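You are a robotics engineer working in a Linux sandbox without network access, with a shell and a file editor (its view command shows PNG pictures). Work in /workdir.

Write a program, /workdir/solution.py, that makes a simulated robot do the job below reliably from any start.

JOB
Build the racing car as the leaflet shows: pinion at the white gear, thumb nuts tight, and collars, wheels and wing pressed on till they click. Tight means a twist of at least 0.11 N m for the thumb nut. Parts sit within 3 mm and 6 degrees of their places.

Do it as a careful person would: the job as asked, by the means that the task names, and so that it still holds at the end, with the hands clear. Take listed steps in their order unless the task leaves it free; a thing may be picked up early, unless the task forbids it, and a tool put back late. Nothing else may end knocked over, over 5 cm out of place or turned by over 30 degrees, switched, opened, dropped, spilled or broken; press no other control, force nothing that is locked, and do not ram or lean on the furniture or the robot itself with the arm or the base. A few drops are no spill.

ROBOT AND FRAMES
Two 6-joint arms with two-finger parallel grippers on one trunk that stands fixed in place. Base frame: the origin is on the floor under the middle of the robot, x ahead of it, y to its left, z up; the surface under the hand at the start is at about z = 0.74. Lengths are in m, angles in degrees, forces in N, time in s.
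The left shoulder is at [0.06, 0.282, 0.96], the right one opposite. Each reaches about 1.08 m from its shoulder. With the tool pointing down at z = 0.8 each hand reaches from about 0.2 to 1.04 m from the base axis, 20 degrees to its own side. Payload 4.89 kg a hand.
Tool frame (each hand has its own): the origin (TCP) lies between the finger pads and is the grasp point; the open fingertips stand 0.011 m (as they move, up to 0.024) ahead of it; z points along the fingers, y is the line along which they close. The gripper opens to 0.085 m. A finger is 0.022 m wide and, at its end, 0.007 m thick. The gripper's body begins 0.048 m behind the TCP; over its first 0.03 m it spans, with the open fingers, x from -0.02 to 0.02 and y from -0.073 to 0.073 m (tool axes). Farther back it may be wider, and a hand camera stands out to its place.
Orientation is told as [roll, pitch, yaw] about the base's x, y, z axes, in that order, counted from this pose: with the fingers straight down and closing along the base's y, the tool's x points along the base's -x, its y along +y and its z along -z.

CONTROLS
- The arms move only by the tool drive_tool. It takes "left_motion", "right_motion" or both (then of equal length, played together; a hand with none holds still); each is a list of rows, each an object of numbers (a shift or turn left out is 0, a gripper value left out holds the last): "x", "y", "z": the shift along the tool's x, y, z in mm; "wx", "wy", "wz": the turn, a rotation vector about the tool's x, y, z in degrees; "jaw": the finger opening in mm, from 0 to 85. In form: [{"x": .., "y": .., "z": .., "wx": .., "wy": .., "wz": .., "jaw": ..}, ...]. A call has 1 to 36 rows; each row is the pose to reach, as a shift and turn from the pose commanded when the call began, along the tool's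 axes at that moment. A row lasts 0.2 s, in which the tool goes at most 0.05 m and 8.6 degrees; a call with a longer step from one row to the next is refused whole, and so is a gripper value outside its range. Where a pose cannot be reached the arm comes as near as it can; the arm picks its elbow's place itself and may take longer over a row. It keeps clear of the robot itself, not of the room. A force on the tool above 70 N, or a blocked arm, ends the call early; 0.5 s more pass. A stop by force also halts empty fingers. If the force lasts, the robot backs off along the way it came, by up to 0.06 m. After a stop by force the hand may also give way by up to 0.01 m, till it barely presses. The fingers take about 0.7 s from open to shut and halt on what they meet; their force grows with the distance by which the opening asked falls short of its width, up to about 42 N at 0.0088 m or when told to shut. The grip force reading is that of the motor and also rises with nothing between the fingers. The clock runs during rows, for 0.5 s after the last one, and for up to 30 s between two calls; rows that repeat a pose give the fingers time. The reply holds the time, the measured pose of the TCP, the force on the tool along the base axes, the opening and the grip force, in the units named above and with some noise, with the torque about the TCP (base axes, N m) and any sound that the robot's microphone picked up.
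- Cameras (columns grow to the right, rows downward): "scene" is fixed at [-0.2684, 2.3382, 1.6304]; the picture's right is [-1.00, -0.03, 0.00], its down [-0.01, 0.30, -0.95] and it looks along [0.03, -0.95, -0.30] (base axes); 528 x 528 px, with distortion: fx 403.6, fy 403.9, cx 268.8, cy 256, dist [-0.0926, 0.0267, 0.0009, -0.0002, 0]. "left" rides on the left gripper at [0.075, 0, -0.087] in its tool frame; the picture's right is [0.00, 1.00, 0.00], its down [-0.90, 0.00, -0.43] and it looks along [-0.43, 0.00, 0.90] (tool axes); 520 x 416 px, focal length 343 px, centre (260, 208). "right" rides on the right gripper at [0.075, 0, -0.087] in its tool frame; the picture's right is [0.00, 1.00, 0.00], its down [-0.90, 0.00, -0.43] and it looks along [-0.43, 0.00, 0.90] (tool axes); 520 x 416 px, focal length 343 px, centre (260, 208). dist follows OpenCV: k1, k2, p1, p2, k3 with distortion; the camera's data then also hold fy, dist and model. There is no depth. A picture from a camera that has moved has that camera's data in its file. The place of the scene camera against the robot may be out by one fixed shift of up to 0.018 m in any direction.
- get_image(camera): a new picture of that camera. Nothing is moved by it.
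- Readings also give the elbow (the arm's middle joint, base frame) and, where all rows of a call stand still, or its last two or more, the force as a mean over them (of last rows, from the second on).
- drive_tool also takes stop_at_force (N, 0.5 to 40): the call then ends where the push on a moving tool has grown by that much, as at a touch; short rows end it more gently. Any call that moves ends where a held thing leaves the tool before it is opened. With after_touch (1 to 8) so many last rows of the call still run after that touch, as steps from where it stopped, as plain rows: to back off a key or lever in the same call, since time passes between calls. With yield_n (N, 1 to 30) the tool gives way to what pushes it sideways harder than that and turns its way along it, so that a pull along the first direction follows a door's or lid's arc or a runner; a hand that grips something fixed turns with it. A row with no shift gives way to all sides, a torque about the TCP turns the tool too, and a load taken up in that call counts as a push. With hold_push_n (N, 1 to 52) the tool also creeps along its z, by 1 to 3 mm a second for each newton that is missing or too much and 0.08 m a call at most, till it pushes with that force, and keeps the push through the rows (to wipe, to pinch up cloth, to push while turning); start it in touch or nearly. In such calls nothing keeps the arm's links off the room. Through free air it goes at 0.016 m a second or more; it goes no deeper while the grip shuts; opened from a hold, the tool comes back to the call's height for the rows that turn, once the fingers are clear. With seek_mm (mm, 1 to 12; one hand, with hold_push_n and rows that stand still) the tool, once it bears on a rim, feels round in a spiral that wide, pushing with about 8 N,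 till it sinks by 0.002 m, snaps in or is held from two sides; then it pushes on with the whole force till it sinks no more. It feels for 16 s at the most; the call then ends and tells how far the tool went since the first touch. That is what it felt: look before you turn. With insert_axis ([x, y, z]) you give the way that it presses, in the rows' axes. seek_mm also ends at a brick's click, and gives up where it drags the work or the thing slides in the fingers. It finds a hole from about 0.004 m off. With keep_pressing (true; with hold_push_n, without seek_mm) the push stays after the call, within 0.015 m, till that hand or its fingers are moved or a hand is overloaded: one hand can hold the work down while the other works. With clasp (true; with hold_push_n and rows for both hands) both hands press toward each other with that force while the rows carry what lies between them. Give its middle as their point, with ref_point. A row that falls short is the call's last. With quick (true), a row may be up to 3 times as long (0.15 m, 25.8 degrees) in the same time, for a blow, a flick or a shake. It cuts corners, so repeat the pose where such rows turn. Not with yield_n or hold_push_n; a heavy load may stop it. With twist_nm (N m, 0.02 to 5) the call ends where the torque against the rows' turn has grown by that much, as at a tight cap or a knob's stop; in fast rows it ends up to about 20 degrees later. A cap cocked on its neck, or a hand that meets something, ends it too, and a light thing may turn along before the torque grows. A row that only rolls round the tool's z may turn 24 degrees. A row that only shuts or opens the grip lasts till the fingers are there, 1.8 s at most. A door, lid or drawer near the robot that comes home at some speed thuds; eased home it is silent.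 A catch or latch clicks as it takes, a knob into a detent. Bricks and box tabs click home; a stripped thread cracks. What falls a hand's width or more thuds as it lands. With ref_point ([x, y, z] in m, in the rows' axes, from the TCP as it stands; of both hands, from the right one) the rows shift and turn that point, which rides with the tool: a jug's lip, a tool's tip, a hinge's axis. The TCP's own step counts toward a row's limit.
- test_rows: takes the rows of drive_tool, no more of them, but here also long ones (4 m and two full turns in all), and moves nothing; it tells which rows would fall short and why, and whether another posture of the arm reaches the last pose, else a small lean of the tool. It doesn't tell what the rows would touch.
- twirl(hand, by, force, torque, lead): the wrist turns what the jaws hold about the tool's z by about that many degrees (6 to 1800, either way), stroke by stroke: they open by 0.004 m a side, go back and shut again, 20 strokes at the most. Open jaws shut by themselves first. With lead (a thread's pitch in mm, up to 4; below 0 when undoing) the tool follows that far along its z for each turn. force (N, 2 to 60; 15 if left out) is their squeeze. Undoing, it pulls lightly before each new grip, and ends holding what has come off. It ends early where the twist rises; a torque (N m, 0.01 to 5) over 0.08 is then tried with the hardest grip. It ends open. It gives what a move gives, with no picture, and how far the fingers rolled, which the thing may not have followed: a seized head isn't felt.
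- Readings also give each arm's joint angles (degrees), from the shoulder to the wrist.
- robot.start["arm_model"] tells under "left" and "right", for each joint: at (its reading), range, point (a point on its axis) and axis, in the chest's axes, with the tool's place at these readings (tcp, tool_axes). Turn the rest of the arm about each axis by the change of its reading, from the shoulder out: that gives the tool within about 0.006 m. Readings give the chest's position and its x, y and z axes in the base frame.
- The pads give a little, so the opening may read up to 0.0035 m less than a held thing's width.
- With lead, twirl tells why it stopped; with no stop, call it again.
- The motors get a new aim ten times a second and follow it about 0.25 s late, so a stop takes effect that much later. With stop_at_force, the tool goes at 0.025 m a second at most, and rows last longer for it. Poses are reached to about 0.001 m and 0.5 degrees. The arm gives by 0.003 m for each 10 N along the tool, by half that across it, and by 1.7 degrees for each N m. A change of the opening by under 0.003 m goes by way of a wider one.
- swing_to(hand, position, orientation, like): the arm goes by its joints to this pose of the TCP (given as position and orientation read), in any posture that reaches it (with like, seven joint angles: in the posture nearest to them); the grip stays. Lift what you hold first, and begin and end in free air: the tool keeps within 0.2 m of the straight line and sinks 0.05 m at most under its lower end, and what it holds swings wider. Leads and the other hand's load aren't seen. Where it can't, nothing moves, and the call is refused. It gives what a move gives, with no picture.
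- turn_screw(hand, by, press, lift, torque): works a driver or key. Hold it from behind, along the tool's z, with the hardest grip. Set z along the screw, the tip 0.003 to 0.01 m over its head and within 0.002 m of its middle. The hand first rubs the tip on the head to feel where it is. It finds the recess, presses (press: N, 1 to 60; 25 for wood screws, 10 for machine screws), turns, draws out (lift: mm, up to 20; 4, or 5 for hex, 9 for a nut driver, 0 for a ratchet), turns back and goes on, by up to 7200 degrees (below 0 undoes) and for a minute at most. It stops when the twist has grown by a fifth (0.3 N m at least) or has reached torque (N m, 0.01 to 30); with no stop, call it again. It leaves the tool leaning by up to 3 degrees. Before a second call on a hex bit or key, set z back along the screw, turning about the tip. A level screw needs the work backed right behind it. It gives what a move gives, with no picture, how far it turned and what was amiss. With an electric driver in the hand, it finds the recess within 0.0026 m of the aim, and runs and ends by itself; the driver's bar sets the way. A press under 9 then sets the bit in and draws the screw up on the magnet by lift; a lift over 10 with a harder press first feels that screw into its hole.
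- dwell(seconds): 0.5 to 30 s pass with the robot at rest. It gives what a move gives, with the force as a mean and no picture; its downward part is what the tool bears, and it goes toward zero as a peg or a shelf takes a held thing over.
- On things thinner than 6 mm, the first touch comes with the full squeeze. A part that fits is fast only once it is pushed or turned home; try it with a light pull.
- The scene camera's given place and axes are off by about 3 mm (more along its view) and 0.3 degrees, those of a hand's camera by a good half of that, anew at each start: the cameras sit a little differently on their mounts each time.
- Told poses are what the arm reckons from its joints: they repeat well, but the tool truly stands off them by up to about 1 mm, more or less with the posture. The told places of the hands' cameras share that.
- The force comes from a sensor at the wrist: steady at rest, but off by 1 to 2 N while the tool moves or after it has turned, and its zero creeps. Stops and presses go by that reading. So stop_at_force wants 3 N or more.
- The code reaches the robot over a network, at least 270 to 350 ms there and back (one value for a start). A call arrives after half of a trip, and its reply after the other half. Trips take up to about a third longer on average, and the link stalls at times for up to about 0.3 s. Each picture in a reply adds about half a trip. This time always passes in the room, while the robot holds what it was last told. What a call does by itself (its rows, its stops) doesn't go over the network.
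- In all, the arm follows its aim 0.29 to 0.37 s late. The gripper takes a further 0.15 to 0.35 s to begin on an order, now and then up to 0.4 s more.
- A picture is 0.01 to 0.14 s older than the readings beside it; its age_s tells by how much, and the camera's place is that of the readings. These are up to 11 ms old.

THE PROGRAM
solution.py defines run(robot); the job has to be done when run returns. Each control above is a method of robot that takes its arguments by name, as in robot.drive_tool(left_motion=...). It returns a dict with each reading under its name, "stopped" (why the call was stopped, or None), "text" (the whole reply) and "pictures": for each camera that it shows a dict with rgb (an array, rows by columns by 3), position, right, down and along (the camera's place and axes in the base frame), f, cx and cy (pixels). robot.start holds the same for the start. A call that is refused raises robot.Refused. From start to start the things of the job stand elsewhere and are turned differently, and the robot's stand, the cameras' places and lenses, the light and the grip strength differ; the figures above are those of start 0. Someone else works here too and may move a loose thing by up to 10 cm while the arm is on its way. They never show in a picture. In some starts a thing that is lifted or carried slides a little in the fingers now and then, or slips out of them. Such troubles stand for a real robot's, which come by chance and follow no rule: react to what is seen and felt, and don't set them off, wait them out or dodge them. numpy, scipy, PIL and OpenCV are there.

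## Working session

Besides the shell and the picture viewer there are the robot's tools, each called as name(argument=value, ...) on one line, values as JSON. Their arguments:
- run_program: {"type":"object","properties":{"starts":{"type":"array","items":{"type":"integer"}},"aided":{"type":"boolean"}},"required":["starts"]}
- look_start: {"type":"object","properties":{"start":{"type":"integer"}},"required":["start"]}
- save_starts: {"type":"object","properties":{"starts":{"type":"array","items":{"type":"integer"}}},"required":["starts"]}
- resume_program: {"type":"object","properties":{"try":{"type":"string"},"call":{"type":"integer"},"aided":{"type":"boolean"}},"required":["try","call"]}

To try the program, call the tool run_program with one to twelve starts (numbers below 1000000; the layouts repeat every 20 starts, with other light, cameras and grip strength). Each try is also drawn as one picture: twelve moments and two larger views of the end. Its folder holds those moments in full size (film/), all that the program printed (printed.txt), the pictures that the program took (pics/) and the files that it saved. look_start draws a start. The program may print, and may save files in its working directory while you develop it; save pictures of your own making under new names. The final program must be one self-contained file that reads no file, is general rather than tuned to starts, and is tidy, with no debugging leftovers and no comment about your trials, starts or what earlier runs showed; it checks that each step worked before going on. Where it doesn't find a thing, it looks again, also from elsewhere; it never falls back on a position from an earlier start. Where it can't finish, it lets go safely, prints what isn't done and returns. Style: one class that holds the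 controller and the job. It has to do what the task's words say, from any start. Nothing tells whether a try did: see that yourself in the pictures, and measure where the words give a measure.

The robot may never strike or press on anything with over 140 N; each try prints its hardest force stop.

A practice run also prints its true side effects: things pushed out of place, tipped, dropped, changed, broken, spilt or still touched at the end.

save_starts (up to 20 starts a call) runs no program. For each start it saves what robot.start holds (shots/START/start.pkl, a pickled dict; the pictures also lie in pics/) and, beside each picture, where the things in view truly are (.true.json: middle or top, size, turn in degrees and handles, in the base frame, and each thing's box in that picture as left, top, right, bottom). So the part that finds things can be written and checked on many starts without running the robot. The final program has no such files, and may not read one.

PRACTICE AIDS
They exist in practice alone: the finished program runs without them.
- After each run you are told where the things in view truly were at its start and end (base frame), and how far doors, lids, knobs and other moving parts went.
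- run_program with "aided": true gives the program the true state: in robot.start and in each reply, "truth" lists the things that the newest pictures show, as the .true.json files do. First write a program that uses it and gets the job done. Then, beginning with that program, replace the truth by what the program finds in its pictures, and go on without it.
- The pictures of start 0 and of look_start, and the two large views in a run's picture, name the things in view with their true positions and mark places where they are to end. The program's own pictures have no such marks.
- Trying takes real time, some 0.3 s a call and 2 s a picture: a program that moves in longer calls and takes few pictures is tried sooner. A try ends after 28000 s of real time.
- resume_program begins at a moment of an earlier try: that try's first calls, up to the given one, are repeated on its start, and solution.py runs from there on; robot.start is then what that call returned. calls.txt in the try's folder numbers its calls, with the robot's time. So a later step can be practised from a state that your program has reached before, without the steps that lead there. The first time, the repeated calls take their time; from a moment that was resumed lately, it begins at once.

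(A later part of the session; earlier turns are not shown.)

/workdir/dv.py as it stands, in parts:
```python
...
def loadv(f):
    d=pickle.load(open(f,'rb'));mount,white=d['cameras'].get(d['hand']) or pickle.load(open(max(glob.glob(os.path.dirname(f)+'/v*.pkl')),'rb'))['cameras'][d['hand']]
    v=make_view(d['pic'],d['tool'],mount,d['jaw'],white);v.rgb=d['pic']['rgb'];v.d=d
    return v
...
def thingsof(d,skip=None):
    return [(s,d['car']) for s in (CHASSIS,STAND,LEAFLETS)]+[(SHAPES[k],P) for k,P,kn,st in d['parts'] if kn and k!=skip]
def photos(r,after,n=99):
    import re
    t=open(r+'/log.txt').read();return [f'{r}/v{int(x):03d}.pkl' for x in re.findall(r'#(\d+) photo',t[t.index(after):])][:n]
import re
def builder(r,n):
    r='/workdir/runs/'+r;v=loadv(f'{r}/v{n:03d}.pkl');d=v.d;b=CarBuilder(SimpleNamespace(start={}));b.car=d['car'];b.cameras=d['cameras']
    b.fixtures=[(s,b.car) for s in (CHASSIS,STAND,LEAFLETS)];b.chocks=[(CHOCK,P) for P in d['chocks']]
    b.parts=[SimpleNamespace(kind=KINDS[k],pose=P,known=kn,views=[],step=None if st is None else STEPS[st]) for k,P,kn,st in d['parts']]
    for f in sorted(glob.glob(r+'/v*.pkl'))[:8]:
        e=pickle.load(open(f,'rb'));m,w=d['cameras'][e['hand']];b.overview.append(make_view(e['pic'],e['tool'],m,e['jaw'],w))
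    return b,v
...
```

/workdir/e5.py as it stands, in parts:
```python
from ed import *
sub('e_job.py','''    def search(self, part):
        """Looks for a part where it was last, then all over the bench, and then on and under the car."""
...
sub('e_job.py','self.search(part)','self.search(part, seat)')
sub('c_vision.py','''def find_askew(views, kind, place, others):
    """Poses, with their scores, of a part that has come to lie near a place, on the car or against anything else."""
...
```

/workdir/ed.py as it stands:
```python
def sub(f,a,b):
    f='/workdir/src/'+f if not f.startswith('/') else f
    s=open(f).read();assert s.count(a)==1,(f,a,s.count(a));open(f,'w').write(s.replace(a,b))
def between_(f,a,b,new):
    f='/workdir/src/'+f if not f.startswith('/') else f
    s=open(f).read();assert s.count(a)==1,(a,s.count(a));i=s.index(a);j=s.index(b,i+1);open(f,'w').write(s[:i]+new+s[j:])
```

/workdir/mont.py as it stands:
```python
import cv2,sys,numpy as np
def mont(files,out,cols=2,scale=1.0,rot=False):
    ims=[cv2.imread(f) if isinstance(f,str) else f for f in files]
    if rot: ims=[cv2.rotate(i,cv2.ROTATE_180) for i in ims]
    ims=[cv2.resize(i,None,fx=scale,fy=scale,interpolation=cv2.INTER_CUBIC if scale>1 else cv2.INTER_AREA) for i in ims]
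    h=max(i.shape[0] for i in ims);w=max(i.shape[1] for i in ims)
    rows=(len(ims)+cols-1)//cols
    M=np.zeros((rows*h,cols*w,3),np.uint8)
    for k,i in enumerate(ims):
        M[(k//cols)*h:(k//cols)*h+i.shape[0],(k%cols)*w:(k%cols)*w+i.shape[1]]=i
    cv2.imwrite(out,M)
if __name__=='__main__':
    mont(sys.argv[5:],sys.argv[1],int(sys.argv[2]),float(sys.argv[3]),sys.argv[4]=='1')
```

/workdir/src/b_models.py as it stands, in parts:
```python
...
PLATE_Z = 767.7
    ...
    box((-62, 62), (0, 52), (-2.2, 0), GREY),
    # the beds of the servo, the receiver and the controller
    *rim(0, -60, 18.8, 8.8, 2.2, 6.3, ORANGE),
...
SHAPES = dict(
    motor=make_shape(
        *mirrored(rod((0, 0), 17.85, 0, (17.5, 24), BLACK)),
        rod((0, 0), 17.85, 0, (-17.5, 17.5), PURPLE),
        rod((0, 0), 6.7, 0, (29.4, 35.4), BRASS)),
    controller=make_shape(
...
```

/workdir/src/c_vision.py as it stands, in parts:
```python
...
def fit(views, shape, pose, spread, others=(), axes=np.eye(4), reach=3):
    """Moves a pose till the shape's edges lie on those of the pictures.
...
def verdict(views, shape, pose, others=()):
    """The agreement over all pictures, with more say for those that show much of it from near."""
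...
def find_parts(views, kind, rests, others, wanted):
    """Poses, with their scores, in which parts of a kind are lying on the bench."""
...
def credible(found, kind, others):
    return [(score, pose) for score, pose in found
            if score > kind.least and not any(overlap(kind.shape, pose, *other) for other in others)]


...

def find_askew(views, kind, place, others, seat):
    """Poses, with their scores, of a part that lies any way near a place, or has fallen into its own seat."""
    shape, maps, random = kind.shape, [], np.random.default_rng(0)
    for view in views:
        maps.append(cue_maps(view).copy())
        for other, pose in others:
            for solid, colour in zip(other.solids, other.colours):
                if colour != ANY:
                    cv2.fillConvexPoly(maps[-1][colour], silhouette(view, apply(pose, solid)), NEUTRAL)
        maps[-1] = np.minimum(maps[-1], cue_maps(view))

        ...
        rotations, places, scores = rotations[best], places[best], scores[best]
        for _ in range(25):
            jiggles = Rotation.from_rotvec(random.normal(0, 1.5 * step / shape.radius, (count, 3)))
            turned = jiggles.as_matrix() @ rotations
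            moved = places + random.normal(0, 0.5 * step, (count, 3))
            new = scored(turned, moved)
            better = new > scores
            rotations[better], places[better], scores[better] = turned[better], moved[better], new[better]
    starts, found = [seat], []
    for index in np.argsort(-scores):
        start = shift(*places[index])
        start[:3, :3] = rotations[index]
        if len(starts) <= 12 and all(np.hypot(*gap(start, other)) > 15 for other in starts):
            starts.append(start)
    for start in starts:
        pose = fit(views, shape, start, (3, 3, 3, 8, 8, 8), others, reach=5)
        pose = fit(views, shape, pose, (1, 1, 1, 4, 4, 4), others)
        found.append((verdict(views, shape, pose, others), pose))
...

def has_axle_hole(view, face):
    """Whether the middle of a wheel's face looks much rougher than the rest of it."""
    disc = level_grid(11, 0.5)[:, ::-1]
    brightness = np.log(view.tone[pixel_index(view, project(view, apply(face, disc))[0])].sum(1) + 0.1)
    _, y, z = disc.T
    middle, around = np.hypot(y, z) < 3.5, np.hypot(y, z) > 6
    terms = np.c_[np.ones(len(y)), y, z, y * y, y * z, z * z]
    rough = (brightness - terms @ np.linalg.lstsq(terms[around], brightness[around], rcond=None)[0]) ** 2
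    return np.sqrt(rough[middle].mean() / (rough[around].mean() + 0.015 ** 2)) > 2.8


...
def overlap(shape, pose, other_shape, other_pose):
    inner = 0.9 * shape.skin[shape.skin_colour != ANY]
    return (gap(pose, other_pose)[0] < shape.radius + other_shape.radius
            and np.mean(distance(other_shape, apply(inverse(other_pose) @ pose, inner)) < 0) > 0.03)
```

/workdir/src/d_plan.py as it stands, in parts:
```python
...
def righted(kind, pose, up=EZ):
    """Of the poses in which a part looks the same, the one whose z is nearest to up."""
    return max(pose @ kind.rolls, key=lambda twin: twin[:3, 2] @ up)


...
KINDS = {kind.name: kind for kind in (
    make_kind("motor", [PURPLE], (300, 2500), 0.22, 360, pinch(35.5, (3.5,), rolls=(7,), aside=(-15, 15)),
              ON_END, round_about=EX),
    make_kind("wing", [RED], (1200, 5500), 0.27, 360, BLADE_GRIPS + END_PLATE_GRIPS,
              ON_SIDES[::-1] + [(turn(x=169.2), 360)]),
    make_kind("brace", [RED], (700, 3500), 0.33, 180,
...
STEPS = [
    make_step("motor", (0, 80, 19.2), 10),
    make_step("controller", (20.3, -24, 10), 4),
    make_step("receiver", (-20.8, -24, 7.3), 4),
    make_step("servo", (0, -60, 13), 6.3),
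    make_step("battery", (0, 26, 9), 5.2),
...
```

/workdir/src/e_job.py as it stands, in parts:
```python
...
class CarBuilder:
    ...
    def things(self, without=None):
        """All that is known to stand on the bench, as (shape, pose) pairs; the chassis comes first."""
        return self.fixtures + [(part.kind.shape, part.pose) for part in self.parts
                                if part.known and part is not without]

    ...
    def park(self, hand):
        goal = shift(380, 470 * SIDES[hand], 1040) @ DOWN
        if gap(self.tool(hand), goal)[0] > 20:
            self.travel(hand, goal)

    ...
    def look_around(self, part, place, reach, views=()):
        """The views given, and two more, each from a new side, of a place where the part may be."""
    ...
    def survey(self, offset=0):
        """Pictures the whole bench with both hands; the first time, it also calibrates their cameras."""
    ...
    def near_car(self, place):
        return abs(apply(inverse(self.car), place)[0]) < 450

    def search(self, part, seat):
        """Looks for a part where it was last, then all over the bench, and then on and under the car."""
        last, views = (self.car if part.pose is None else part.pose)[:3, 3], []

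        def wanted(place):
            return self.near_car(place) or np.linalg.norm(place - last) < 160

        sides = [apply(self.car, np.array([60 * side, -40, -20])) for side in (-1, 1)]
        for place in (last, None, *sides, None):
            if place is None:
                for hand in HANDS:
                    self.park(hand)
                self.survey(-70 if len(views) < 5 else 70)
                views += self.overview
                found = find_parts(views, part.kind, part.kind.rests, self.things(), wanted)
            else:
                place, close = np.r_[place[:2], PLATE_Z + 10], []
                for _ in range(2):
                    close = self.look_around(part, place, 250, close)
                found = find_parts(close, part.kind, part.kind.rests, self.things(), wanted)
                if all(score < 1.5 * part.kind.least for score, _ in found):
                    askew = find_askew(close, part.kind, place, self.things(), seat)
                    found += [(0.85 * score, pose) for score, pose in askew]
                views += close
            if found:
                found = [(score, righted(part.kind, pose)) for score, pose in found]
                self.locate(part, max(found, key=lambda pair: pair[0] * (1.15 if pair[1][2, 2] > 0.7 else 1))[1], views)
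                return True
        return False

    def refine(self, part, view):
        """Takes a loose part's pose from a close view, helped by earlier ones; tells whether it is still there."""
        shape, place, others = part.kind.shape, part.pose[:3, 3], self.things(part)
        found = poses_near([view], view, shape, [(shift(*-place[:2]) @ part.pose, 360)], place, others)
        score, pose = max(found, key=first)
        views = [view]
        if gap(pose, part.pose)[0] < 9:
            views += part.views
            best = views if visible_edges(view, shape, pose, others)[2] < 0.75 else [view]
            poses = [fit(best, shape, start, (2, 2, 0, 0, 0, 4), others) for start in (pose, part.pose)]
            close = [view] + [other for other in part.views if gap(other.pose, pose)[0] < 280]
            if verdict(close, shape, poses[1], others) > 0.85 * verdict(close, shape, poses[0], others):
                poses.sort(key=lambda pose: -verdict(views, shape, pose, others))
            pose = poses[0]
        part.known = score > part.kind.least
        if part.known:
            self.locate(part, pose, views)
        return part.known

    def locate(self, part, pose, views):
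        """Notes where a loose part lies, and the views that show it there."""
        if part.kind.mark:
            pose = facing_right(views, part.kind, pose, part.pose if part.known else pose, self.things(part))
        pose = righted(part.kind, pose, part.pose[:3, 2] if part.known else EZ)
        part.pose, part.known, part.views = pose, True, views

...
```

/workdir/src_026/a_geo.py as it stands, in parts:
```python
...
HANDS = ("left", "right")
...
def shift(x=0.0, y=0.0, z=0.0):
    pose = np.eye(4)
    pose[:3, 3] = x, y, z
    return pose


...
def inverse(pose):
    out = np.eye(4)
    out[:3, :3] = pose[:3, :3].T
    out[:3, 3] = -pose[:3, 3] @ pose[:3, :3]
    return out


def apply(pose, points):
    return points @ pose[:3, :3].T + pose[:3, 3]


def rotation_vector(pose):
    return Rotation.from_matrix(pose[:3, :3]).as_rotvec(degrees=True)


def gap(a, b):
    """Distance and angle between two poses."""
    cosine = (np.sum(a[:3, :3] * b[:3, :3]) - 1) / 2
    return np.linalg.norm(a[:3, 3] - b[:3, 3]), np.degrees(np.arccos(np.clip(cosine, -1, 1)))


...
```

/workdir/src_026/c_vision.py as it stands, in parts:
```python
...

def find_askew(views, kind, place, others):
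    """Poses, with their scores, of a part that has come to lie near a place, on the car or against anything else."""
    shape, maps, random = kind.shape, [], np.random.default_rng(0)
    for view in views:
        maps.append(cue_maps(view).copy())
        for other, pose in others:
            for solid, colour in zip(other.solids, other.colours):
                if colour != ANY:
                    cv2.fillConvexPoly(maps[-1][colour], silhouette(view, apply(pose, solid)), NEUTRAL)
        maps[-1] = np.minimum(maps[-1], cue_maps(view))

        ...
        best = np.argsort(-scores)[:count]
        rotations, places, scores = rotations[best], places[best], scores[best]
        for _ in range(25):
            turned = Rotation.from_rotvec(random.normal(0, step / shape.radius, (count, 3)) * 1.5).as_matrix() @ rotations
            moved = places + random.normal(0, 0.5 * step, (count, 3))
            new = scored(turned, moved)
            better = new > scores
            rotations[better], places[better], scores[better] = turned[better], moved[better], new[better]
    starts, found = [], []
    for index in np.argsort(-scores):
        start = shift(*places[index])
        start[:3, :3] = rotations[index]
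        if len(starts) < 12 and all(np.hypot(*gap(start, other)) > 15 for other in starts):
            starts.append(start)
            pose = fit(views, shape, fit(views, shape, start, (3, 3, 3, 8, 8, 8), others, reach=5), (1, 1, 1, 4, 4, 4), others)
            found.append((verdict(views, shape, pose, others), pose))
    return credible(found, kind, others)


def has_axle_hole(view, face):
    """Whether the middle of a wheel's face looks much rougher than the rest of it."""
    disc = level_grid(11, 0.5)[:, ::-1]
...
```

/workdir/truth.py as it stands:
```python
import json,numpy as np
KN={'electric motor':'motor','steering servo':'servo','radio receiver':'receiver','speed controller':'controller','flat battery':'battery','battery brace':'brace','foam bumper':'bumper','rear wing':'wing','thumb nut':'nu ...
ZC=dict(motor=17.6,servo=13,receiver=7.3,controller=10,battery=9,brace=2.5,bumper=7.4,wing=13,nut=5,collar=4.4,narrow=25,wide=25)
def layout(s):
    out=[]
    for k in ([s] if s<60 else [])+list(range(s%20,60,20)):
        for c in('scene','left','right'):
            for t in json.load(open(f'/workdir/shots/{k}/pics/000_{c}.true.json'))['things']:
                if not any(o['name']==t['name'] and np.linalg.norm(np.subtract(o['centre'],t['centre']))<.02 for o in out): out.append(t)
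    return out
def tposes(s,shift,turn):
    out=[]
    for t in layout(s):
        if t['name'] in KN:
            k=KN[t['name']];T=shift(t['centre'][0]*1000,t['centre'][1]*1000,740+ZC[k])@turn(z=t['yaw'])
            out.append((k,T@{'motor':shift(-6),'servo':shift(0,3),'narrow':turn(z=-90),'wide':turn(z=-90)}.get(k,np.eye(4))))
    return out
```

```bash
cd /workdir; sed -n 60,80p dv.py; cat > t29.py <<'EOF'
from dv import *
r='/workdir/runs/026_start199'
t=open(r+'/log.txt').read();i=t.index('== receiver');j=t.index('thrown',i)
ns=[int(x) for x in re.findall(r'#(\d+) photo',t[j:])][:4]
vs=[loadv(f'{r}/v{n:03d}.pkl') for n in ns];d=vs[-1].d
oth=thingsof(d,'receiver');seat=d['car']@STEPS[2].seat
f=find_askew(vs,KINDS['receiver'],np.r_[seat[:2,3],PLATE_Z+10],oth,seat)
for s,P in f: print(round(s,2),(inverse(seat)@P)[:3,3],rotation_vector(inverse(seat)@P))
print(verdict(vs,SHAPES['receiver'],seat,oth),[overlap(SHAPES['receiver'],seat,*o) for o in oth[:3]])
for s in STEPS: print(s.kind.name,[overlap(s.kind.shape,d['car']@s.seat,*o) for o in oth[:3]])
EOF
python t29.py
```

```text
    b.fixtures=[(s,b.car) for s in (CHASSIS,STAND,LEAFLETS)];b.chocks=[(CHOCK,P) for P in d['chocks']]
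    b.parts=[SimpleNamespace(kind=KINDS[k],pose=P,known=kn,views=[],step=None if st is None else STEPS[st]) for k,P,kn,st in d['parts']]
    for f in sorted(glob.glob(r+'/v*.pkl'))[:8]:
        e=pickle.load(open(f,'rb'));m,w=d['cameras'][e['hand']];b.overview.append(make_view(e['pic'],e['tool'],m,e['jaw'],w))
    return b,v
def steplog(r,name,k=0):
    t=open(f'/workdir/runs/{r}/log.txt').read();return [x for x in t.split('== ') if x.startswith(name)][k]
def refine_n(r,name,k=0):
    t=steplog(r,name,k);return [int(x) for x in re.findall(r'#(\d+) photo \w+\n   refine',t[t.index('found'):])]
def search_views(r,name,k=0):
    t=steplog(r,name,k);ns=[int(x) for x in re.findall(r'#(\d+) photo',t[:t.index('find_askew')])][-4:]
    return [loadv(f'/workdir/runs/{r}/v{n:03d}.pkl') for n in ns],ns[0]

def nums(t): return [int(x) for x in re.findall(r'#(\d+) photo',t)]
def crop(v,place,size,label='',px=190):
    uv,l=project(v,place);w=int(size*v.focal/l[2])
    if not(0<uv[0]<520 and 0<uv[1]<416) or l[2]<0: return None
    im=cv2.resize(cv2.getRectSubPix(v.rgb[:,:,::-1].copy(),(w,w),tuple(map(float,uv))),(px,px),interpolation=cv2.INTER_CUBIC)
    cv2.putText(im,f"{label}",(3,18),0,.6,(0,0,255),2);return im
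def V(run,n): return loadv(f'/workdir/runs/{run}/v{n:03d}.pkl')
0.34 [-1.8   1.89  3.84] [130.92  24.34 -15.12]
0.29 [-0.97  0.33  6.17] [  53.81 -141.92   56.52]
0.3 [-1.42 -0.59  7.25] [ 63.77 137.4  -59.04]
0.31 [1.92 0.33 5.58] [125.6   47.15 -24.76]
0.31 [-1.8  -0.54  7.42] [  25.26 -157.34   64.04]
0.32 [-0.08  0.1   6.55] [   3.36 -163.81   66.51]
0.3 [ 0.35 -0.23  5.75] [114.97  66.63 -32.72]
0.27 [0.71 1.43 5.04] [134.94 -40.75  13.23]
0.3 [ 0.46 -0.67  6.28] [  70.66 -117.48   65.27]
0.4121614577016583 [np.False_, np.False_, np.False_]
motor [np.False_, np.False_, np.False_]
controller [np.False_, np.False_, np.False_]
receiver [np.False_, np.False_, np.False_]
servo [np.False_, np.False_, np.False_]
battery [np.False_, np.True_, np.False_]
brace [np.False_, np.False_, np.False_]
nut [np.False_, np.False_, np.False_]
nut [np.False_, np.False_, np.False_]
bumper [np.False_, np.False_, np.False_]
collar [np.False_, np.False_, np.False_]
collar [np.False_, np.False_, np.False_]
narrow [np.False_, np.False_, np.False_]
narrow [np.False_, np.False_, np.False_]
wide [np.False_, np.False_, np.False_]
wide [np.False_, np.False_, np.False_]
wing [np.False_, np.False_, np.False_]
```

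```bash
cd /workdir; cat > e6.py <<'EOF'
from ed import *
sub('c_vision.py','''def find_askew(views, kind, place, others, seat):
    """Poses, with their scores, of a part that lies any way near a place, or has fallen into its own seat."""
''','''def find_askew(views, kind, place, others):
    """Poses, with their scores, of a part that has come to lie near a place, on the car or against anything else."""
''')
between_('c_vision.py','    starts, found = [seat], []\n','def has_axle_hole','''    starts, found = [], []
    for index in np.argsort(-scores):
        start = shift(*places[index])
        start[:3, :3] = rotations[index]
        if len(starts) < 12 and all(np.hypot(*gap(start, other)) > 15 for other in starts):
            starts.append(start)
            pose = fit(views, shape, start, (3, 3, 3, 8, 8, 8), others, reach=5)
            pose = fit(views, shape, pose, (1, 1, 1, 4, 4, 4), others)
            found.append((verdict(views, shape, pose, others), pose))
    return credible(found, kind, others)


''')
between_('e_job.py','    def search(self','    def refine(','''    def search_near(self, part, place, seat, wanted):
        """Looks at a place from four sides; gives the views and the scored poses that the part may have there."""
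        kind, others, place, views = part.kind, self.things(), np.r_[place[:2], PLATE_Z + 10], []
        for _ in range(2):
            views = self.look_around(part, place, 250, views)
        found = find_parts(views, kind, kind.rests, others, wanted)
        if all(score < 1.5 * kind.least for score, _ in found):
            found += [(0.85 * score, pose) for score, pose in find_askew(views, kind, place, others)]
            found += credible([(verdict(views, kind.shape, seat, others), seat)], kind, ())
        return views, found

    def search(self, part, seat):
        """Looks for a part where it was last, then all over the bench, and then on and under the car."""
        last, views = (self.car if part.pose is None else part.pose)[:3, 3], []

        def wanted(place):
            return self.near_car(place) or np.linalg.norm(place - last) < 160

        sides = [apply(self.car, np.array([60 * side, -40, -20])) for side in (-1, 1)]
        for place in (last, None, *sides, None):
            if place is None:
                for hand in HANDS:
                    self.park(hand)
                self.survey(-70 if len(views) < 5 else 70)
                views += self.overview
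                found = find_parts(views, part.kind, part.kind.rests, self.things(), wanted)
            else:
                close, found = self.search_near(part, place, seat, wanted)
                views += close
            if found:
                found = [(score, righted(part.kind, pose)) for score, pose in found]
                upright_first = [(score * (1.15 if pose[2, 2] > 0.7 else 1), pose) for score, pose in found]
                self.locate(part, max(upright_first, key=first)[1], views)
                return True
        return False

''')
EOF
python e6.py && ./mk.sh && awk 'length>120{print FILENAME": "FNR": "length}' src/*.py
cat > t30.py <<'EOF'
from dv import *
# scores of empty seats in views taken before that part was mounted
best={}
for r in sorted(glob.glob('/workdir/runs/023_start*'))[:6]+sorted(glob.glob('/workdir/runs/026_start*'))[:4]:
    for f in sorted(glob.glob(r+'/v*.pkl'))[8:]:
        v=loadv(f);d=v.d
        if d['in_hand'] is not None: continue
        done={st for k,P,kn,st in d['parts'] if st is not None};nd=max(done,default=-1)+1
        oth=thingsof(d)
        for i,s in enumerate(STEPS):
            if i>nd:
                sc=verdict([v],s.kind.shape,d['car']@s.seat,oth)
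                best.setdefault(s.kind.name,[]).append(sc)
for k,v in best.items(): print(k,len(v),np.sort(v)[-3:],KINDS[k].least)
EOF
time python t30.py
```

```text
controller 26 [0.12 0.13 0.14] 0.2
receiver 89 [0.03 0.03 0.03] 0.27
servo 140 [0.13 0.14 0.21] 0.2
battery 186 [0.29 0.29 0.33] 0.39
brace 257 [0.01 0.01 0.02] 0.33
nut 550 [0.08 0.1  0.2 ] 0.3
bumper 293 [0.19 0.22 0.23] 0.33
collar 622 [0.01 0.02 0.02] 0.26
narrow 682 [0.09 0.09 0.09] 0.33
wide 733 [0.07 0.09 0.11] 0.33
wing 385 [0.12 0.12 0.14] 0.27
real	0m22.502s
user	0m22.006s
sys	0m0.214s
```

```bash
cd /workdir; python - <<'EOF'
from ed import *
sub('e_job.py','credible([(verdict(views, kind.shape, seat, others), seat)], kind, ())','credible([(0.75 * verdict(views, kind.shape, seat, others), seat)], kind, ())')
EOF
./mk.sh; python -m pyflakes solution.py 2>&1 | head; tail -5 solution.py; grep -c . solution.py; cp -r src src_027; cat fin.py
```

```text
python3.13: No module named pyflakes
        print("Not fitted: " + ", ".join(missing) if missing else "The car is built.")


def run(robot):
    CarBuilder(robot).build()
1373
from dv import *
import re
MID={'motor':(5.7,0,0),'servo':(0,-3,2.3),'brace':(0,0,3)}
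rows=[]
for pat in sys.argv[1:]:
  for r in sorted(glob.glob(f'runs/{pat}_*')):
    s=int(r.split('start')[1]);car=tcar(s);got={}
    for f in sorted(glob.glob(r+'/v*.pkl'),key=lambda f:int(re.findall(r'v(\d+)',f)[-1])):
        d=pickle.load(open(f,'rb'))
        for k,P,kn,st in d['parts']:
            if st is not None:
                c=[t for t in d['truth'] if KN.get(t['name'])==k]
                for t in c:
                    e=apply(inverse(car),np.array(t['centre'])*1000)-apply(STEPS[st].seat,np.array(MID.get(k,(0,0,0.))))
                    if np.linalg.norm(e)<20: got[st]=np.r_[e,(t['yaw']+45)%90-45,(t['tilt']+45)%90-45]
    print(r,'car est',d['car'][:3,3]-car[:3,3])
    rows.append(got)
for i,st in enumerate(STEPS):
    a=np.array([g[i] for g in rows if i in g])
    if len(a): print(st.kind.name,len(a),'mean',a.mean(0).round(1),'min',a.min(0).round(1),'max',a.max(0).round(1))
```

run_program(starts=[200,201,202,203,204,205,206,207,208,209], aided=false)

```text
start 200: the program ran to its end; ended at 1110 s after 341 calls; force stops 0; side effects: none; picture: runs/027_start200/film.png
truly, at the start (base frame, m): electric motor middle [0.756, 0.263, 0.758], turned -116.0 degrees; steering servo middle [0.684, 0.335, 0.755], turned 44.0 degrees; radio receiver middle [0.795, 0.088, 0.747], turned 12.0 degrees; speed controller middle [0.502, -0.113, 0.75], turned 149.0 degrees; flat battery middle [0.79, -0.158, 0.749], turned 85.0 degrees; battery brace middle [0.829, -0.402, 0.746], turned 160.0 degrees; foam bumper middle [0.886, 0.304, 0.748], turned -54.0 degrees; rear wing middle [0.871, 0.166, 0.753], turned -91.0 degrees; thumb nut middle [0.719, -0.234, 0.745], turned 96.0 degrees; post collar middle [0.699, 0.216, 0.744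], turned 159.0 degrees; narrow foam wheel middle [0.562, 0.131, 0.765], turned -151.0 degrees; wide foam wheel middle [0.803, 0.152, 0.765], turned -161.0 degrees; thumb nut middle [0.902, -0.321, 0.745], turned -119.0 degrees; post collar middle [0.668, -0.362, 0.744], turned -175.0 degrees; narrow foam wheel middle [0.561, -0.171, 0.765], turned -10.0 degrees; wide foam wheel middle [0.797, -0.251, 0.765], turned 10.0 degrees
truly, at the end (base frame, m): electric motor middle [0.806, -0.046, 0.787], turned -91.0 degrees; speed controller middle [0.701, -0.061, 0.778], turned -90.0 degrees; flat battery middle [0.752, -0.04, 0.777], turned -90.0 degrees; battery brace middle [0.752, -0.041, 0.792], turned -91.0 degrees; foam bumper middle [0.603, -0.04, 0.775], turned -90.0 degrees; rear wing middle [0.855, -0.041, 0.823], turned -90.0 degrees; thumb nut middle [0.752, -0.095, 0.797], turned 18.0 degrees; narrow foam wheel middle [0.635, 0.029, 0.783], turned 180.0 degrees; wide foam wheel middle [0.83, 0.024, 0.783], turned 180.0 degrees; thumb nut middle [0.752, 0.015, 0.797], turned -176.0 degrees; narrow foam wheel middle [0.635, -0.11, 0.783], turned 0.0 degrees; wide foam wheel middle [0.83, -0.105, 0.783], turned 0.0 degrees; bump stop middle [0.7, -0.498, 0.746], turned -90.0 degrees; threaded collar middle [0.7, -0.56, 0.744], turned -90.0 degrees
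The car is built.

start 201: the program ran to its end; ended at 1131 s after 322 calls; force stops 0; side effects: none; picture: runs/027_start201/film.png
truly, at the start (base frame, m): electric motor middle [0.684, -0.244, 0.758], turned -66.0 degrees; steering servo middle [0.897, 0.234, 0.755], turned -14.0 degrees; radio receiver middle [0.493, 0.002, 0.747], turned -60.0 degrees; speed controller middle [0.817, -0.391, 0.75], turned -40.0 degrees; flat battery middle [0.484, -0.397, 0.749], turned -122.0 degrees; battery brace middle [0.475, -0.209, 0.746], turned 126.0 degrees; foam bumper middle [0.714, 0.262, 0.748], turned -22.0 degrees; rear wing middle [0.823, 0.12, 0.753], turned -90.0 degrees; thumb nut middle [0.71, -0.375, 0.745], turned -104.0 degrees; post collar middle [0.698, 0.17, 0.744], turned 14.0 degrees; narrow foam wheel middle [0.586, 0.017, 0.765], turned 166.0 degrees; wide foam wheel middle [0.754, 0.152, 0.765], turned -160.0 degrees; thumb nut middle [0.778, -0.498, 0.745], turned -118.0 degrees; post collar middle [0.627, -0.385, 0.744], turned 62.0 degrees; narrow foam wheel middle [0.704, -0.322, 0.765], turned 4.0 degrees; wide foam wheel middle [0.772, -0.262, 0.765], turned -24.0 degrees
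truly, at the end (base frame, m): electric motor middle [0.756, -0.095, 0.787], turned -90.0 degrees; radio receiver middle [0.651, -0.069, 0.775], turned -90.0 degrees; speed controller middle [0.651, -0.11, 0.778], turned 90.0 degrees; flat battery middle [0.702, -0.09, 0.777], turned 90.0 degrees; battery brace middle [0.702, -0.09, 0.792], turned -90.0 degrees; foam bumper middle [0.553, -0.09, 0.775], turned -90.0 degrees; rear wing middle [0.805, -0.09, 0.823], turned -90.0 degrees; thumb nut middle [0.701, -0.145, 0.797], turned 171.0 degrees; narrow foam wheel middle [0.584, -0.159, 0.783], turned 0.0 degrees; wide foam wheel middle [0.78, -0.025, 0.783], turned 180.0 degrees; thumb nut middle [0.702, -0.035, 0.797], turned 91.0 degrees; narrow foam wheel middle [0.585, -0.021, 0.783], turned 180.0 degrees; wide foam wheel middle [0.78, -0.155, 0.783], turned 0.0 degrees; bump stop middle [0.65, -0.548, 0.746], turned -90.0 degrees; threaded collar middle [0.65, -0.61, 0.744], turned -90.0 degrees; shock body middle [0.674, -0.675, 0.762], turned -90.0 degrees
The car is built.

start 202: the program ran to its end; ended at 1146 s after 340 calls; force stops 0; side effects: none; picture: runs/027_start202/film.png
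truly, at the start (base frame, m): electric motor middle [0.673, 0.129, 0.758], turned -134.0 degrees; steering servo middle [0.41, 0.092, 0.755], turned 130.0 degrees; radio receiver middle [0.61, 0.293, 0.747], turned 87.0 degrees; speed controller middle [0.525, -0.304, 0.75], turned 58.0 degrees; flat battery middle [0.74, -0.093, 0.749], turned 69.0 degrees; battery brace middle [0.735, -0.34, 0.746], turned -177.0 degrees; foam bumper middle [0.716, 0.368, 0.748], turned 9.0 degrees; rear wing middle [0.773, 0.22, 0.753], turned -90.0 degrees; thumb nut middle [0.646, -0.139, 0.745], turned 110.0 degrees; narrow foam wheel middle [0.498, 0.118, 0.765], turned 152.0 degrees; wide foam wheel middle [0.71, 0.215, 0.765], turned -180.0 degrees; thumb nut middle [0.753, -0.285, 0.745], turned 49.0 degrees; narrow foam wheel middle [0.528, -0.179, 0.765], turned -31.0 degrees; wide foam wheel middle [0.712, -0.202, 0.765], turned 5.0 degrees; chock middle [0.64, 0.215, 0.744], turned -90.0 degrees; chock middle [0.71, 0.215, 0.744], turned -90.0 degrees
truly, at the end (base frame, m): electric motor middle [0.706, 0.005, 0.787], turned -90.0 degrees; radio receiver middle [0.601, 0.031, 0.775], turned -90.0 degrees; speed controller middle [0.602, -0.01, 0.778], turned 90.0 degrees; flat battery middle [0.652, 0.01, 0.777], turned -90.0 degrees; battery brace middle [0.652, 0.01, 0.792], turned -90.0 degrees; foam bumper middle [0.504, 0.01, 0.775], turned -90.0 degrees; rear wing middle [0.755, 0.01, 0.823], turned -90.0 degrees; thumb nut middle [0.651, -0.045, 0.797], turned 8.0 degrees; narrow foam wheel middle [0.535, 0.079, 0.783], turned 180.0 degrees; wide foam wheel middle [0.73, 0.075, 0.783], turned 180.0 degrees; thumb nut middle [0.652, 0.065, 0.797], turned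 -66.0 degrees; narrow foam wheel middle [0.534, -0.059, 0.783], turned 0.0 degrees; wide foam wheel middle [0.73, -0.055, 0.783], turned 0.0 degrees; bump stop middle [0.6, -0.448, 0.746], turned -90.0 degrees; threaded collar middle [0.6, -0.51, 0.744], turned -90.0 degrees; shock body middle [0.624, -0.575, 0.762], turned -90.0 degrees
The car is built.

start 203: the program ran to its end; ended at 1085 s after 329 calls; force stops 0; side effects: none; picture: runs/027_start203/film.png
truly, at the start (base frame, m): electric motor middle [0.517, 0.301, 0.758], turned -106.0 degrees; steering servo middle [0.432, 0.155, 0.755], turned -136.0 degrees; radio receiver middle [0.857, 0.263, 0.747], turned 107.0 degrees; speed controller middle [0.404, -0.269, 0.75], turned 9.0 degrees; flat battery middle [0.636, -0.409, 0.749], turned -139.0 degrees; battery brace middle [0.391, -0.176, 0.746], turned 16.0 degrees; foam bumper middle [0.633, 0.349, 0.748], turned -8.0 degrees; rear wing middle [0.766, 0.179, 0.753], turned -92.0 degrees; post collar middle [0.548, 0.188, 0.744], turned -89.0 degrees; narrow foam wheel middle [0.506, 0.095, 0.765], turned -180.0 degrees; wide foam wheel middle [0.7, 0.212, 0.765], turned 172.0 degrees; thumb nut middle [0.709, -0.321, 0.745], turned 24.0 degrees; post collar middle [0.545, -0.241, 0.744], turned -124.0 degrees; narrow foam wheel middle [0.652, -0.232, 0.765], turned -1.0 degrees; wide foam wheel middle [0.73, -0.186, 0.765], turned 7.0 degrees; chock middle [0.652, -0.232, 0.744], turned -91.0 degrees
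truly, at the end (base frame, m): electric motor middle [0.706, -0.045, 0.787], turned -90.0 degrees; radio receiver middle [0.602, -0.02, 0.775], turned -90.0 degrees; speed controller middle [0.602, -0.061, 0.778], turned -90.0 degrees; flat battery middle [0.652, -0.04, 0.777], turned 90.0 degrees; battery brace middle [0.652, -0.04, 0.792], turned -90.0 degrees; foam bumper middle [0.504, -0.041, 0.775], turned -90.0 degrees; rear wing middle [0.755, -0.04, 0.823], turned -90.0 degrees; thumb nut middle [0.651, 0.014, 0.797], turned 44.0 degrees; narrow foam wheel middle [0.534, 0.029, 0.783], turned -180.0 degrees; wide foam wheel middle [0.73, 0.024, 0.783], turned -180.0 degrees; thumb nut middle [0.652, -0.096, 0.797], turned -77.0 degrees; narrow foam wheel middle [0.535, -0.11, 0.783], turned 0.0 degrees; wide foam wheel middle [0.73, -0.105, 0.783], turned 0.0 degrees; bump stop middle [0.6, -0.498, 0.746], turned -90.0 degrees; threaded collar middle [0.6, -0.56, 0.744], turned -90.0 degrees; shock body middle [0.624, -0.625, 0.762], turned -90.0 degrees
The car is built.

start 204: the program ran to its end; ended at 1092 s after 327 calls; force stops 0; side effects: none; picture: runs/027_start204/film.png
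truly, at the start (base frame, m): electric motor middle [0.897, -0.208, 0.758], turned -120.0 degrees; steering servo middle [0.574, -0.085, 0.755], turned -15.0 degrees; radio receiver middle [0.678, 0.023, 0.747], turned 157.0 degrees; speed controller middle [0.643, -0.246, 0.75], turned -129.0 degrees; flat battery middle [0.72, -0.182, 0.749], turned -89.0 degrees; battery brace middle [0.824, -0.418, 0.746], turned -108.0 degrees; foam bumper middle [0.577, 0.179, 0.748], turned 2.0 degrees; rear wing middle [0.923, 0.12, 0.753], turned -90.0 degrees; thumb nut middle [0.892, -0.394, 0.745], turned -103.0 degrees; post collar middle [0.672, 0.118, 0.744], turned 177.0 degrees; narrow foam wheel middle [0.616, 0.072, 0.765], turned -144.0 degrees; wide foam wheel middle [0.865, 0.092, 0.765], turned 174.0 degrees; post collar middle [0.732, -0.413, 0.744], turned -2.0 degrees; narrow foam wheel middle [0.738, -0.288, 0.765], turned -5.0 degrees; wide foam wheel middle [0.876, -0.295, 0.765], turned -16.0 degrees; chock middle [0.616, 0.072, 0.744], turned -54.0 degrees
truly, at the end (base frame, m): electric motor middle [0.856, -0.095, 0.787], turned -90.0 degrees; steering servo middle [0.713, -0.09, 0.783], turned -90.0 degrees; speed controller middle [0.752, -0.11, 0.778], turned 90.0 degrees; flat battery middle [0.802, -0.09, 0.777], turned 90.0 degrees; battery brace middle [0.802, -0.09, 0.792], turned 90.0 degrees; foam bumper middle [0.654, -0.09, 0.775], turned -90.0 degrees; rear wing middle [0.905, -0.09, 0.823], turned -90.0 degrees; thumb nut middle [0.802, -0.145, 0.797], turned 149.0 degrees; narrow foam wheel middle [0.685, -0.02, 0.783], turned -180.0 degrees; wide foam wheel middle [0.88, -0.025, 0.783], turned -180.0 degrees; thumb nut middle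 [0.802, -0.035, 0.797], turned -63.0 degrees; narrow foam wheel middle [0.685, -0.159, 0.783], turned 0.0 degrees; wide foam wheel middle [0.88, -0.154, 0.783], turned 0.0 degrees
The car is built.

start 205: the program ran to its end; ended at 1182 s after 337 calls; force stops 0; side effects: none; picture: runs/027_start205/film.png
truly, at the start (base frame, m): electric motor middle [0.488, 0.164, 0.758], turned 20.0 degrees; steering servo middle [0.54, 0.051, 0.755], turned 137.0 degrees; radio receiver middle [0.993, 0.271, 0.747], turned -121.0 degrees; speed controller middle [0.845, -0.378, 0.75], turned -58.0 degrees; flat battery middle [0.604, -0.318, 0.749], turned 106.0 degrees; battery brace middle [0.815, -0.299, 0.746], turned 174.0 degrees; foam bumper middle [0.614, 0.339, 0.748], turned 168.0 degrees; rear wing middle [0.867, 0.258, 0.753], turned -90.0 degrees; thumb nut middle [0.749, -0.253, 0.745], turned -7.0 degrees; post collar middle [0.669, 0.263, 0.744], turned -120.0 degrees; narrow foam wheel middle [0.712, 0.158, 0.765], turned -177.0 degrees; wide foam wheel middle [0.806, 0.197, 0.765], turned 156.0 degrees; thumb nut middle [0.735, -0.105, 0.745], turned -149.0 degrees; post collar middle [0.461, -0.136, 0.744], turned -17.0 degrees; narrow foam wheel middle [0.758, -0.168, 0.765], turned 18.0 degrees; wide foam wheel middle [0.676, -0.111, 0.765], turned -36.0 degrees
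truly, at the end (base frame, m): electric motor middle [0.806, 0.005, 0.787], turned -90.0 degrees; speed controller middle [0.702, -0.01, 0.778], turned -90.0 degrees; flat battery middle [0.753, 0.01, 0.777], turned -90.0 degrees; battery brace middle [0.753, 0.009, 0.792], turned -90.0 degrees; foam bumper middle [0.605, 0.009, 0.775], turned 90.0 degrees; rear wing middle [0.855, 0.009, 0.823], turned -90.0 degrees; thumb nut middle [0.752, 0.065, 0.797], turned -63.0 degrees; narrow foam wheel middle [0.635, 0.079, 0.783], turned 180.0 degrees; wide foam wheel middle [0.831, 0.074, 0.783], turned 180.0 degrees; thumb nut middle [0.752, -0.045, 0.797], turned 12.0 degrees; narrow foam wheel middle [0.635, -0.059, 0.783], turned 0.0 degrees; wide foam wheel middle [0.831, -0.056, 0.783], turned 0.0 degrees; bump stop middle [0.7, -0.448, 0.746], turned -90.0 degrees; threaded collar middle [0.7, -0.51, 0.744], turned -90.0 degrees; shock body middle [0.724, -0.575, 0.762], turned -90.0 degrees
The car is built.

start 206: the program ran to its end; ended at 1318 s after 400 calls; force stops 0; side effects: none; picture: runs/027_start206/film.png
truly, at the start (base frame, m): electric motor middle [0.782, 0.386, 0.758], turned -19.0 degrees; steering servo middle [0.698, 0.489, 0.755], turned -134.0 degrees; radio receiver middle [0.907, 0.443, 0.747], turned -137.0 degrees; speed controller middle [0.634, 0.072, 0.75], turned 32.0 degrees; flat battery middle [0.518, -0.052, 0.749], turned 159.0 degrees; battery brace middle [0.824, -0.185, 0.746], turned -152.0 degrees; foam bumper middle [0.791, 0.479, 0.748], turned 72.0 degrees; rear wing middle [0.873, 0.32, 0.753], turned -90.0 degrees; thumb nut middle [0.922, -0.278, 0.745], turned -28.0 degrees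; post collar middle [0.666, 0.298, 0.744], turned -81.0 degrees; narrow foam wheel middle [0.784, 0.232, 0.765], turned 174.0 degrees; wide foam wheel middle [0.812, 0.319, 0.765], turned 177.0 degrees; thumb nut middle [0.957, -0.216, 0.745], turned 21.0 degrees; post collar middle [0.704, -0.114, 0.744], turned -46.0 degrees; narrow foam wheel middle [0.637, 0.004, 0.765], turned 9.0 degrees; wide foam wheel middle [0.848, -0.064, 0.765], turned 12.0 degrees
truly, at the end (base frame, m): electric motor middle [0.806, 0.105, 0.787], turned -90.0 degrees; speed controller middle [0.702, 0.089, 0.778], turned 90.0 degrees; flat battery middle [0.752, 0.109, 0.777], turned 90.0 degrees; battery brace middle [0.752, 0.11, 0.792], turned -90.0 degrees; foam bumper middle [0.604, 0.109, 0.775], turned 90.0 degrees; rear wing middle [0.855, 0.11, 0.823], turned -90.0 degrees; thumb nut middle [0.751, 0.165, 0.797], turned -83.0 degrees; narrow foam wheel middle [0.634, 0.178, 0.783], turned -180.0 degrees; wide foam wheel middle [0.83, 0.175, 0.783], turned -180.0 degrees; thumb nut middle [0.752, 0.055, 0.797], turned 7.0 degrees; narrow foam wheel middle [0.635, 0.04, 0.783], turned 0.0 degrees; wide foam wheel middle [0.831, 0.045, 0.783], turned 0.0 degrees; shock body middle [0.724, -0.475, 0.762], turned -90.0 degrees; threaded collar middle [0.7, -0.41, 0.744], turned -90.0 degrees; shock rest middle [0.71, -0.475, 0.752], turned -90.0 degrees
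The car is built.

start 207: the program ran to its end; ended at 1210 s after 366 calls; force stops 0; side effects: none; picture: runs/027_start207/film.png
truly, at the start (base frame, m): electric motor middle [0.759, 0.381, 0.758], turned 80.0 degrees; steering servo middle [0.582, 0.12, 0.755], turned 85.0 degrees; radio receiver middle [0.518, 0.301, 0.747], turned -91.0 degrees; speed controller middle [0.737, -0.183, 0.75], turned 88.0 degrees; flat battery middle [0.768, -0.102, 0.749], turned 167.0 degrees; battery brace middle [0.742, -0.367, 0.746], turned 156.0 degrees; foam bumper middle [0.726, 0.119, 0.748], turned -159.0 degrees; rear wing middle [0.871, 0.243, 0.753], turned -90.0 degrees; thumb nut middle [0.89, -0.227, 0.745], turned 162.0 degrees; post collar middle [0.447, 0.162, 0.744], turned -41.0 degrees; narrow foam wheel middle [0.665, 0.202, 0.765], turned -171.0 degrees; wide foam wheel middle [0.802, 0.248, 0.765], turned 174.0 degrees; thumb nut middle [0.852, -0.379, 0.745], turned -51.0 degrees; post collar middle [0.566, -0.256, 0.744], turned -15.0 degrees; narrow foam wheel middle [0.659, -0.221, 0.765], turned -18.0 degrees; wide foam wheel middle [0.807, -0.235, 0.765], turned -26.0 degrees
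truly, at the end (base frame, m): electric motor middle [0.806, 0.005, 0.787], turned -90.0 degrees; steering servo middle [0.663, 0.009, 0.783], turned -90.0 degrees; radio receiver middle [0.701, 0.03, 0.775], turned -90.0 degrees; speed controller middle [0.702, -0.011, 0.778], turned 90.0 degrees; flat battery middle [0.752, 0.009, 0.777], turned -90.0 degrees; battery brace middle [0.752, 0.009, 0.792], turned -90.0 degrees; foam bumper middle [0.604, 0.009, 0.775], turned 90.0 degrees; rear wing middle [0.855, 0.009, 0.823], turned -90.0 degrees; thumb nut middle [0.752, -0.046, 0.797], turned 135.0 degrees; narrow foam wheel middle [0.635, 0.079, 0.783], turned -180.0 degrees; wide foam wheel middle [0.83, 0.074, 0.783], turned -180.0 degrees; thumb nut middle [0.752, 0.064, 0.797], turned -115.0 degrees; narrow foam wheel middle [0.635, -0.06, 0.783], turned 0.0 degrees; wide foam wheel middle [0.83, -0.055, 0.783], turned 0.0 degrees; bump stop middle [0.7, -0.448, 0.746], turned -90.0 degrees; threaded collar middle [0.7, -0.51, 0.744], turned -90.0 degrees
The car is built.

start 208: the program ran to its end; ended at 1091 s after 321 calls; force stops 0; side effects: none; picture: runs/027_start208/film.png
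truly, at the start (base frame, m): electric motor middle [0.729, 0.317, 0.758], turned -70.0 degrees; steering servo middle [0.919, 0.303, 0.755], turned 165.0 degrees; radio receiver middle [0.743, 0.112, 0.747], turned 27.0 degrees; speed controller middle [1.005, -0.326, 0.75], turned 0.0 degrees; flat battery middle [0.511, -0.196, 0.749], turned -50.0 degrees; battery brace middle [0.774, -0.348, 0.746], turned -179.0 degrees; foam bumper middle [0.647, 0.102, 0.748], turned -4.0 degrees; rear wing middle [0.835, 0.187, 0.753], turned -64.0 degrees; thumb nut middle [0.865, -0.204, 0.745], turned -123.0 degrees; post collar middle [0.625, 0.261, 0.744], turned -46.0 degrees; narrow foam wheel middle [0.546, 0.069, 0.765], turned 146.0 degrees; wide foam wheel middle [0.799, 0.084, 0.765], turned -177.0 degrees; thumb nut middle [0.91, -0.403, 0.745], turned 47.0 degrees; post collar middle [0.593, -0.226, 0.744], turned -148.0 degrees; narrow foam wheel middle [0.623, -0.151, 0.765], turned -20.0 degrees; wide foam wheel middle [0.848, -0.15, 0.765], turned 5.0 degrees
truly, at the end (base frame, m): electric motor middle [0.806, -0.045, 0.787], turned -90.0 degrees; speed controller middle [0.702, -0.06, 0.778], turned -90.0 degrees; flat battery middle [0.751, -0.041, 0.777], turned -90.0 degrees; battery brace middle [0.752, -0.04, 0.792], turned 90.0 degrees; rear wing middle [0.855, -0.04, 0.823], turned -90.0 degrees; thumb nut middle [0.752, -0.095, 0.797], turned 142.0 degrees; narrow foam wheel middle [0.634, 0.029, 0.783], turned -180.0 degrees; wide foam wheel middle [0.83, 0.025, 0.783], turned -180.0 degrees; thumb nut middle [0.751, 0.015, 0.797], turned -1.0 degrees; narrow foam wheel middle [0.635, -0.11, 0.783], turned 0.0 degrees; wide foam wheel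 middle [0.83, -0.105, 0.783], turned 0.0 degrees; bump stop middle [0.7, -0.498, 0.746], turned -90.0 degrees; threaded collar middle [0.7, -0.56, 0.744], turned -90.0 degrees
The car is built.

start 209: the program ran to its end; ended at 1057 s after 315 calls; force stops 0; side effects: none; picture: runs/027_start209/film.png
truly, at the start (base frame, m): electric motor middle [0.462, 0.072, 0.758], turned 78.0 degrees; steering servo middle [0.686, 0.016, 0.755], turned -8.0 degrees; radio receiver middle [0.601, 0.183, 0.747], turned -164.0 degrees; speed controller middle [0.607, -0.351, 0.75], turned 178.0 degrees; flat battery middle [0.384, -0.155, 0.749], turned 128.0 degrees; battery brace middle [0.529, -0.471, 0.746], turned -21.0 degrees; foam bumper middle [0.589, 0.281, 0.748], turned -89.0 degrees; rear wing middle [0.744, 0.185, 0.753], turned -4.0 degrees; thumb nut middle [0.733, -0.307, 0.745], turned -170.0 degrees; post collar middle [0.487, 0.178, 0.744], turned 134.0 degrees; narrow foam wheel middle [0.548, 0.067, 0.765], turned -179.0 degrees; wide foam wheel middle [0.702, 0.087, 0.765], turned -167.0 degrees; thumb nut middle [0.683, -0.27, 0.745], turned 51.0 degrees; post collar middle [0.397, -0.288, 0.744], turned 128.0 degrees; narrow foam wheel middle [0.519, -0.235, 0.765], turned 22.0 degrees; wide foam wheel middle [0.672, -0.329, 0.765], turned 36.0 degrees
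truly, at the end (base frame, m): electric motor middle [0.706, -0.096, 0.787], turned -90.0 degrees; steering servo middle [0.563, -0.091, 0.783], turned -90.0 degrees; speed controller middle [0.602, -0.111, 0.778], turned 90.0 degrees; flat battery middle [0.652, -0.09, 0.777], turned -90.0 degrees; battery brace middle [0.652, -0.091, 0.792], turned 90.0 degrees; foam bumper middle [0.504, -0.09, 0.775], turned 90.0 degrees; rear wing middle [0.755, -0.091, 0.823], turned -90.0 degrees; thumb nut middle [0.652, -0.036, 0.797], turned 162.0 degrees; narrow foam wheel middle [0.535, -0.021, 0.783], turned 180.0 degrees; wide foam wheel middle [0.73, -0.026, 0.783], turned 180.0 degrees; thumb nut middle [0.652, -0.146, 0.797], turned -49.0 degrees; narrow foam wheel middle [0.535, -0.16, 0.783], turned 0.0 degrees; wide foam wheel middle [0.73, -0.155, 0.783], turned 0.0 degrees; bump stop middle [0.6, -0.548, 0.746], turned -90.0 degrees; threaded collar middle [0.6, -0.61, 0.744], turned -90.0 degrees; chock middle [0.518, -0.235, 0.744], turned -68.0 degrees
The car is built.
```

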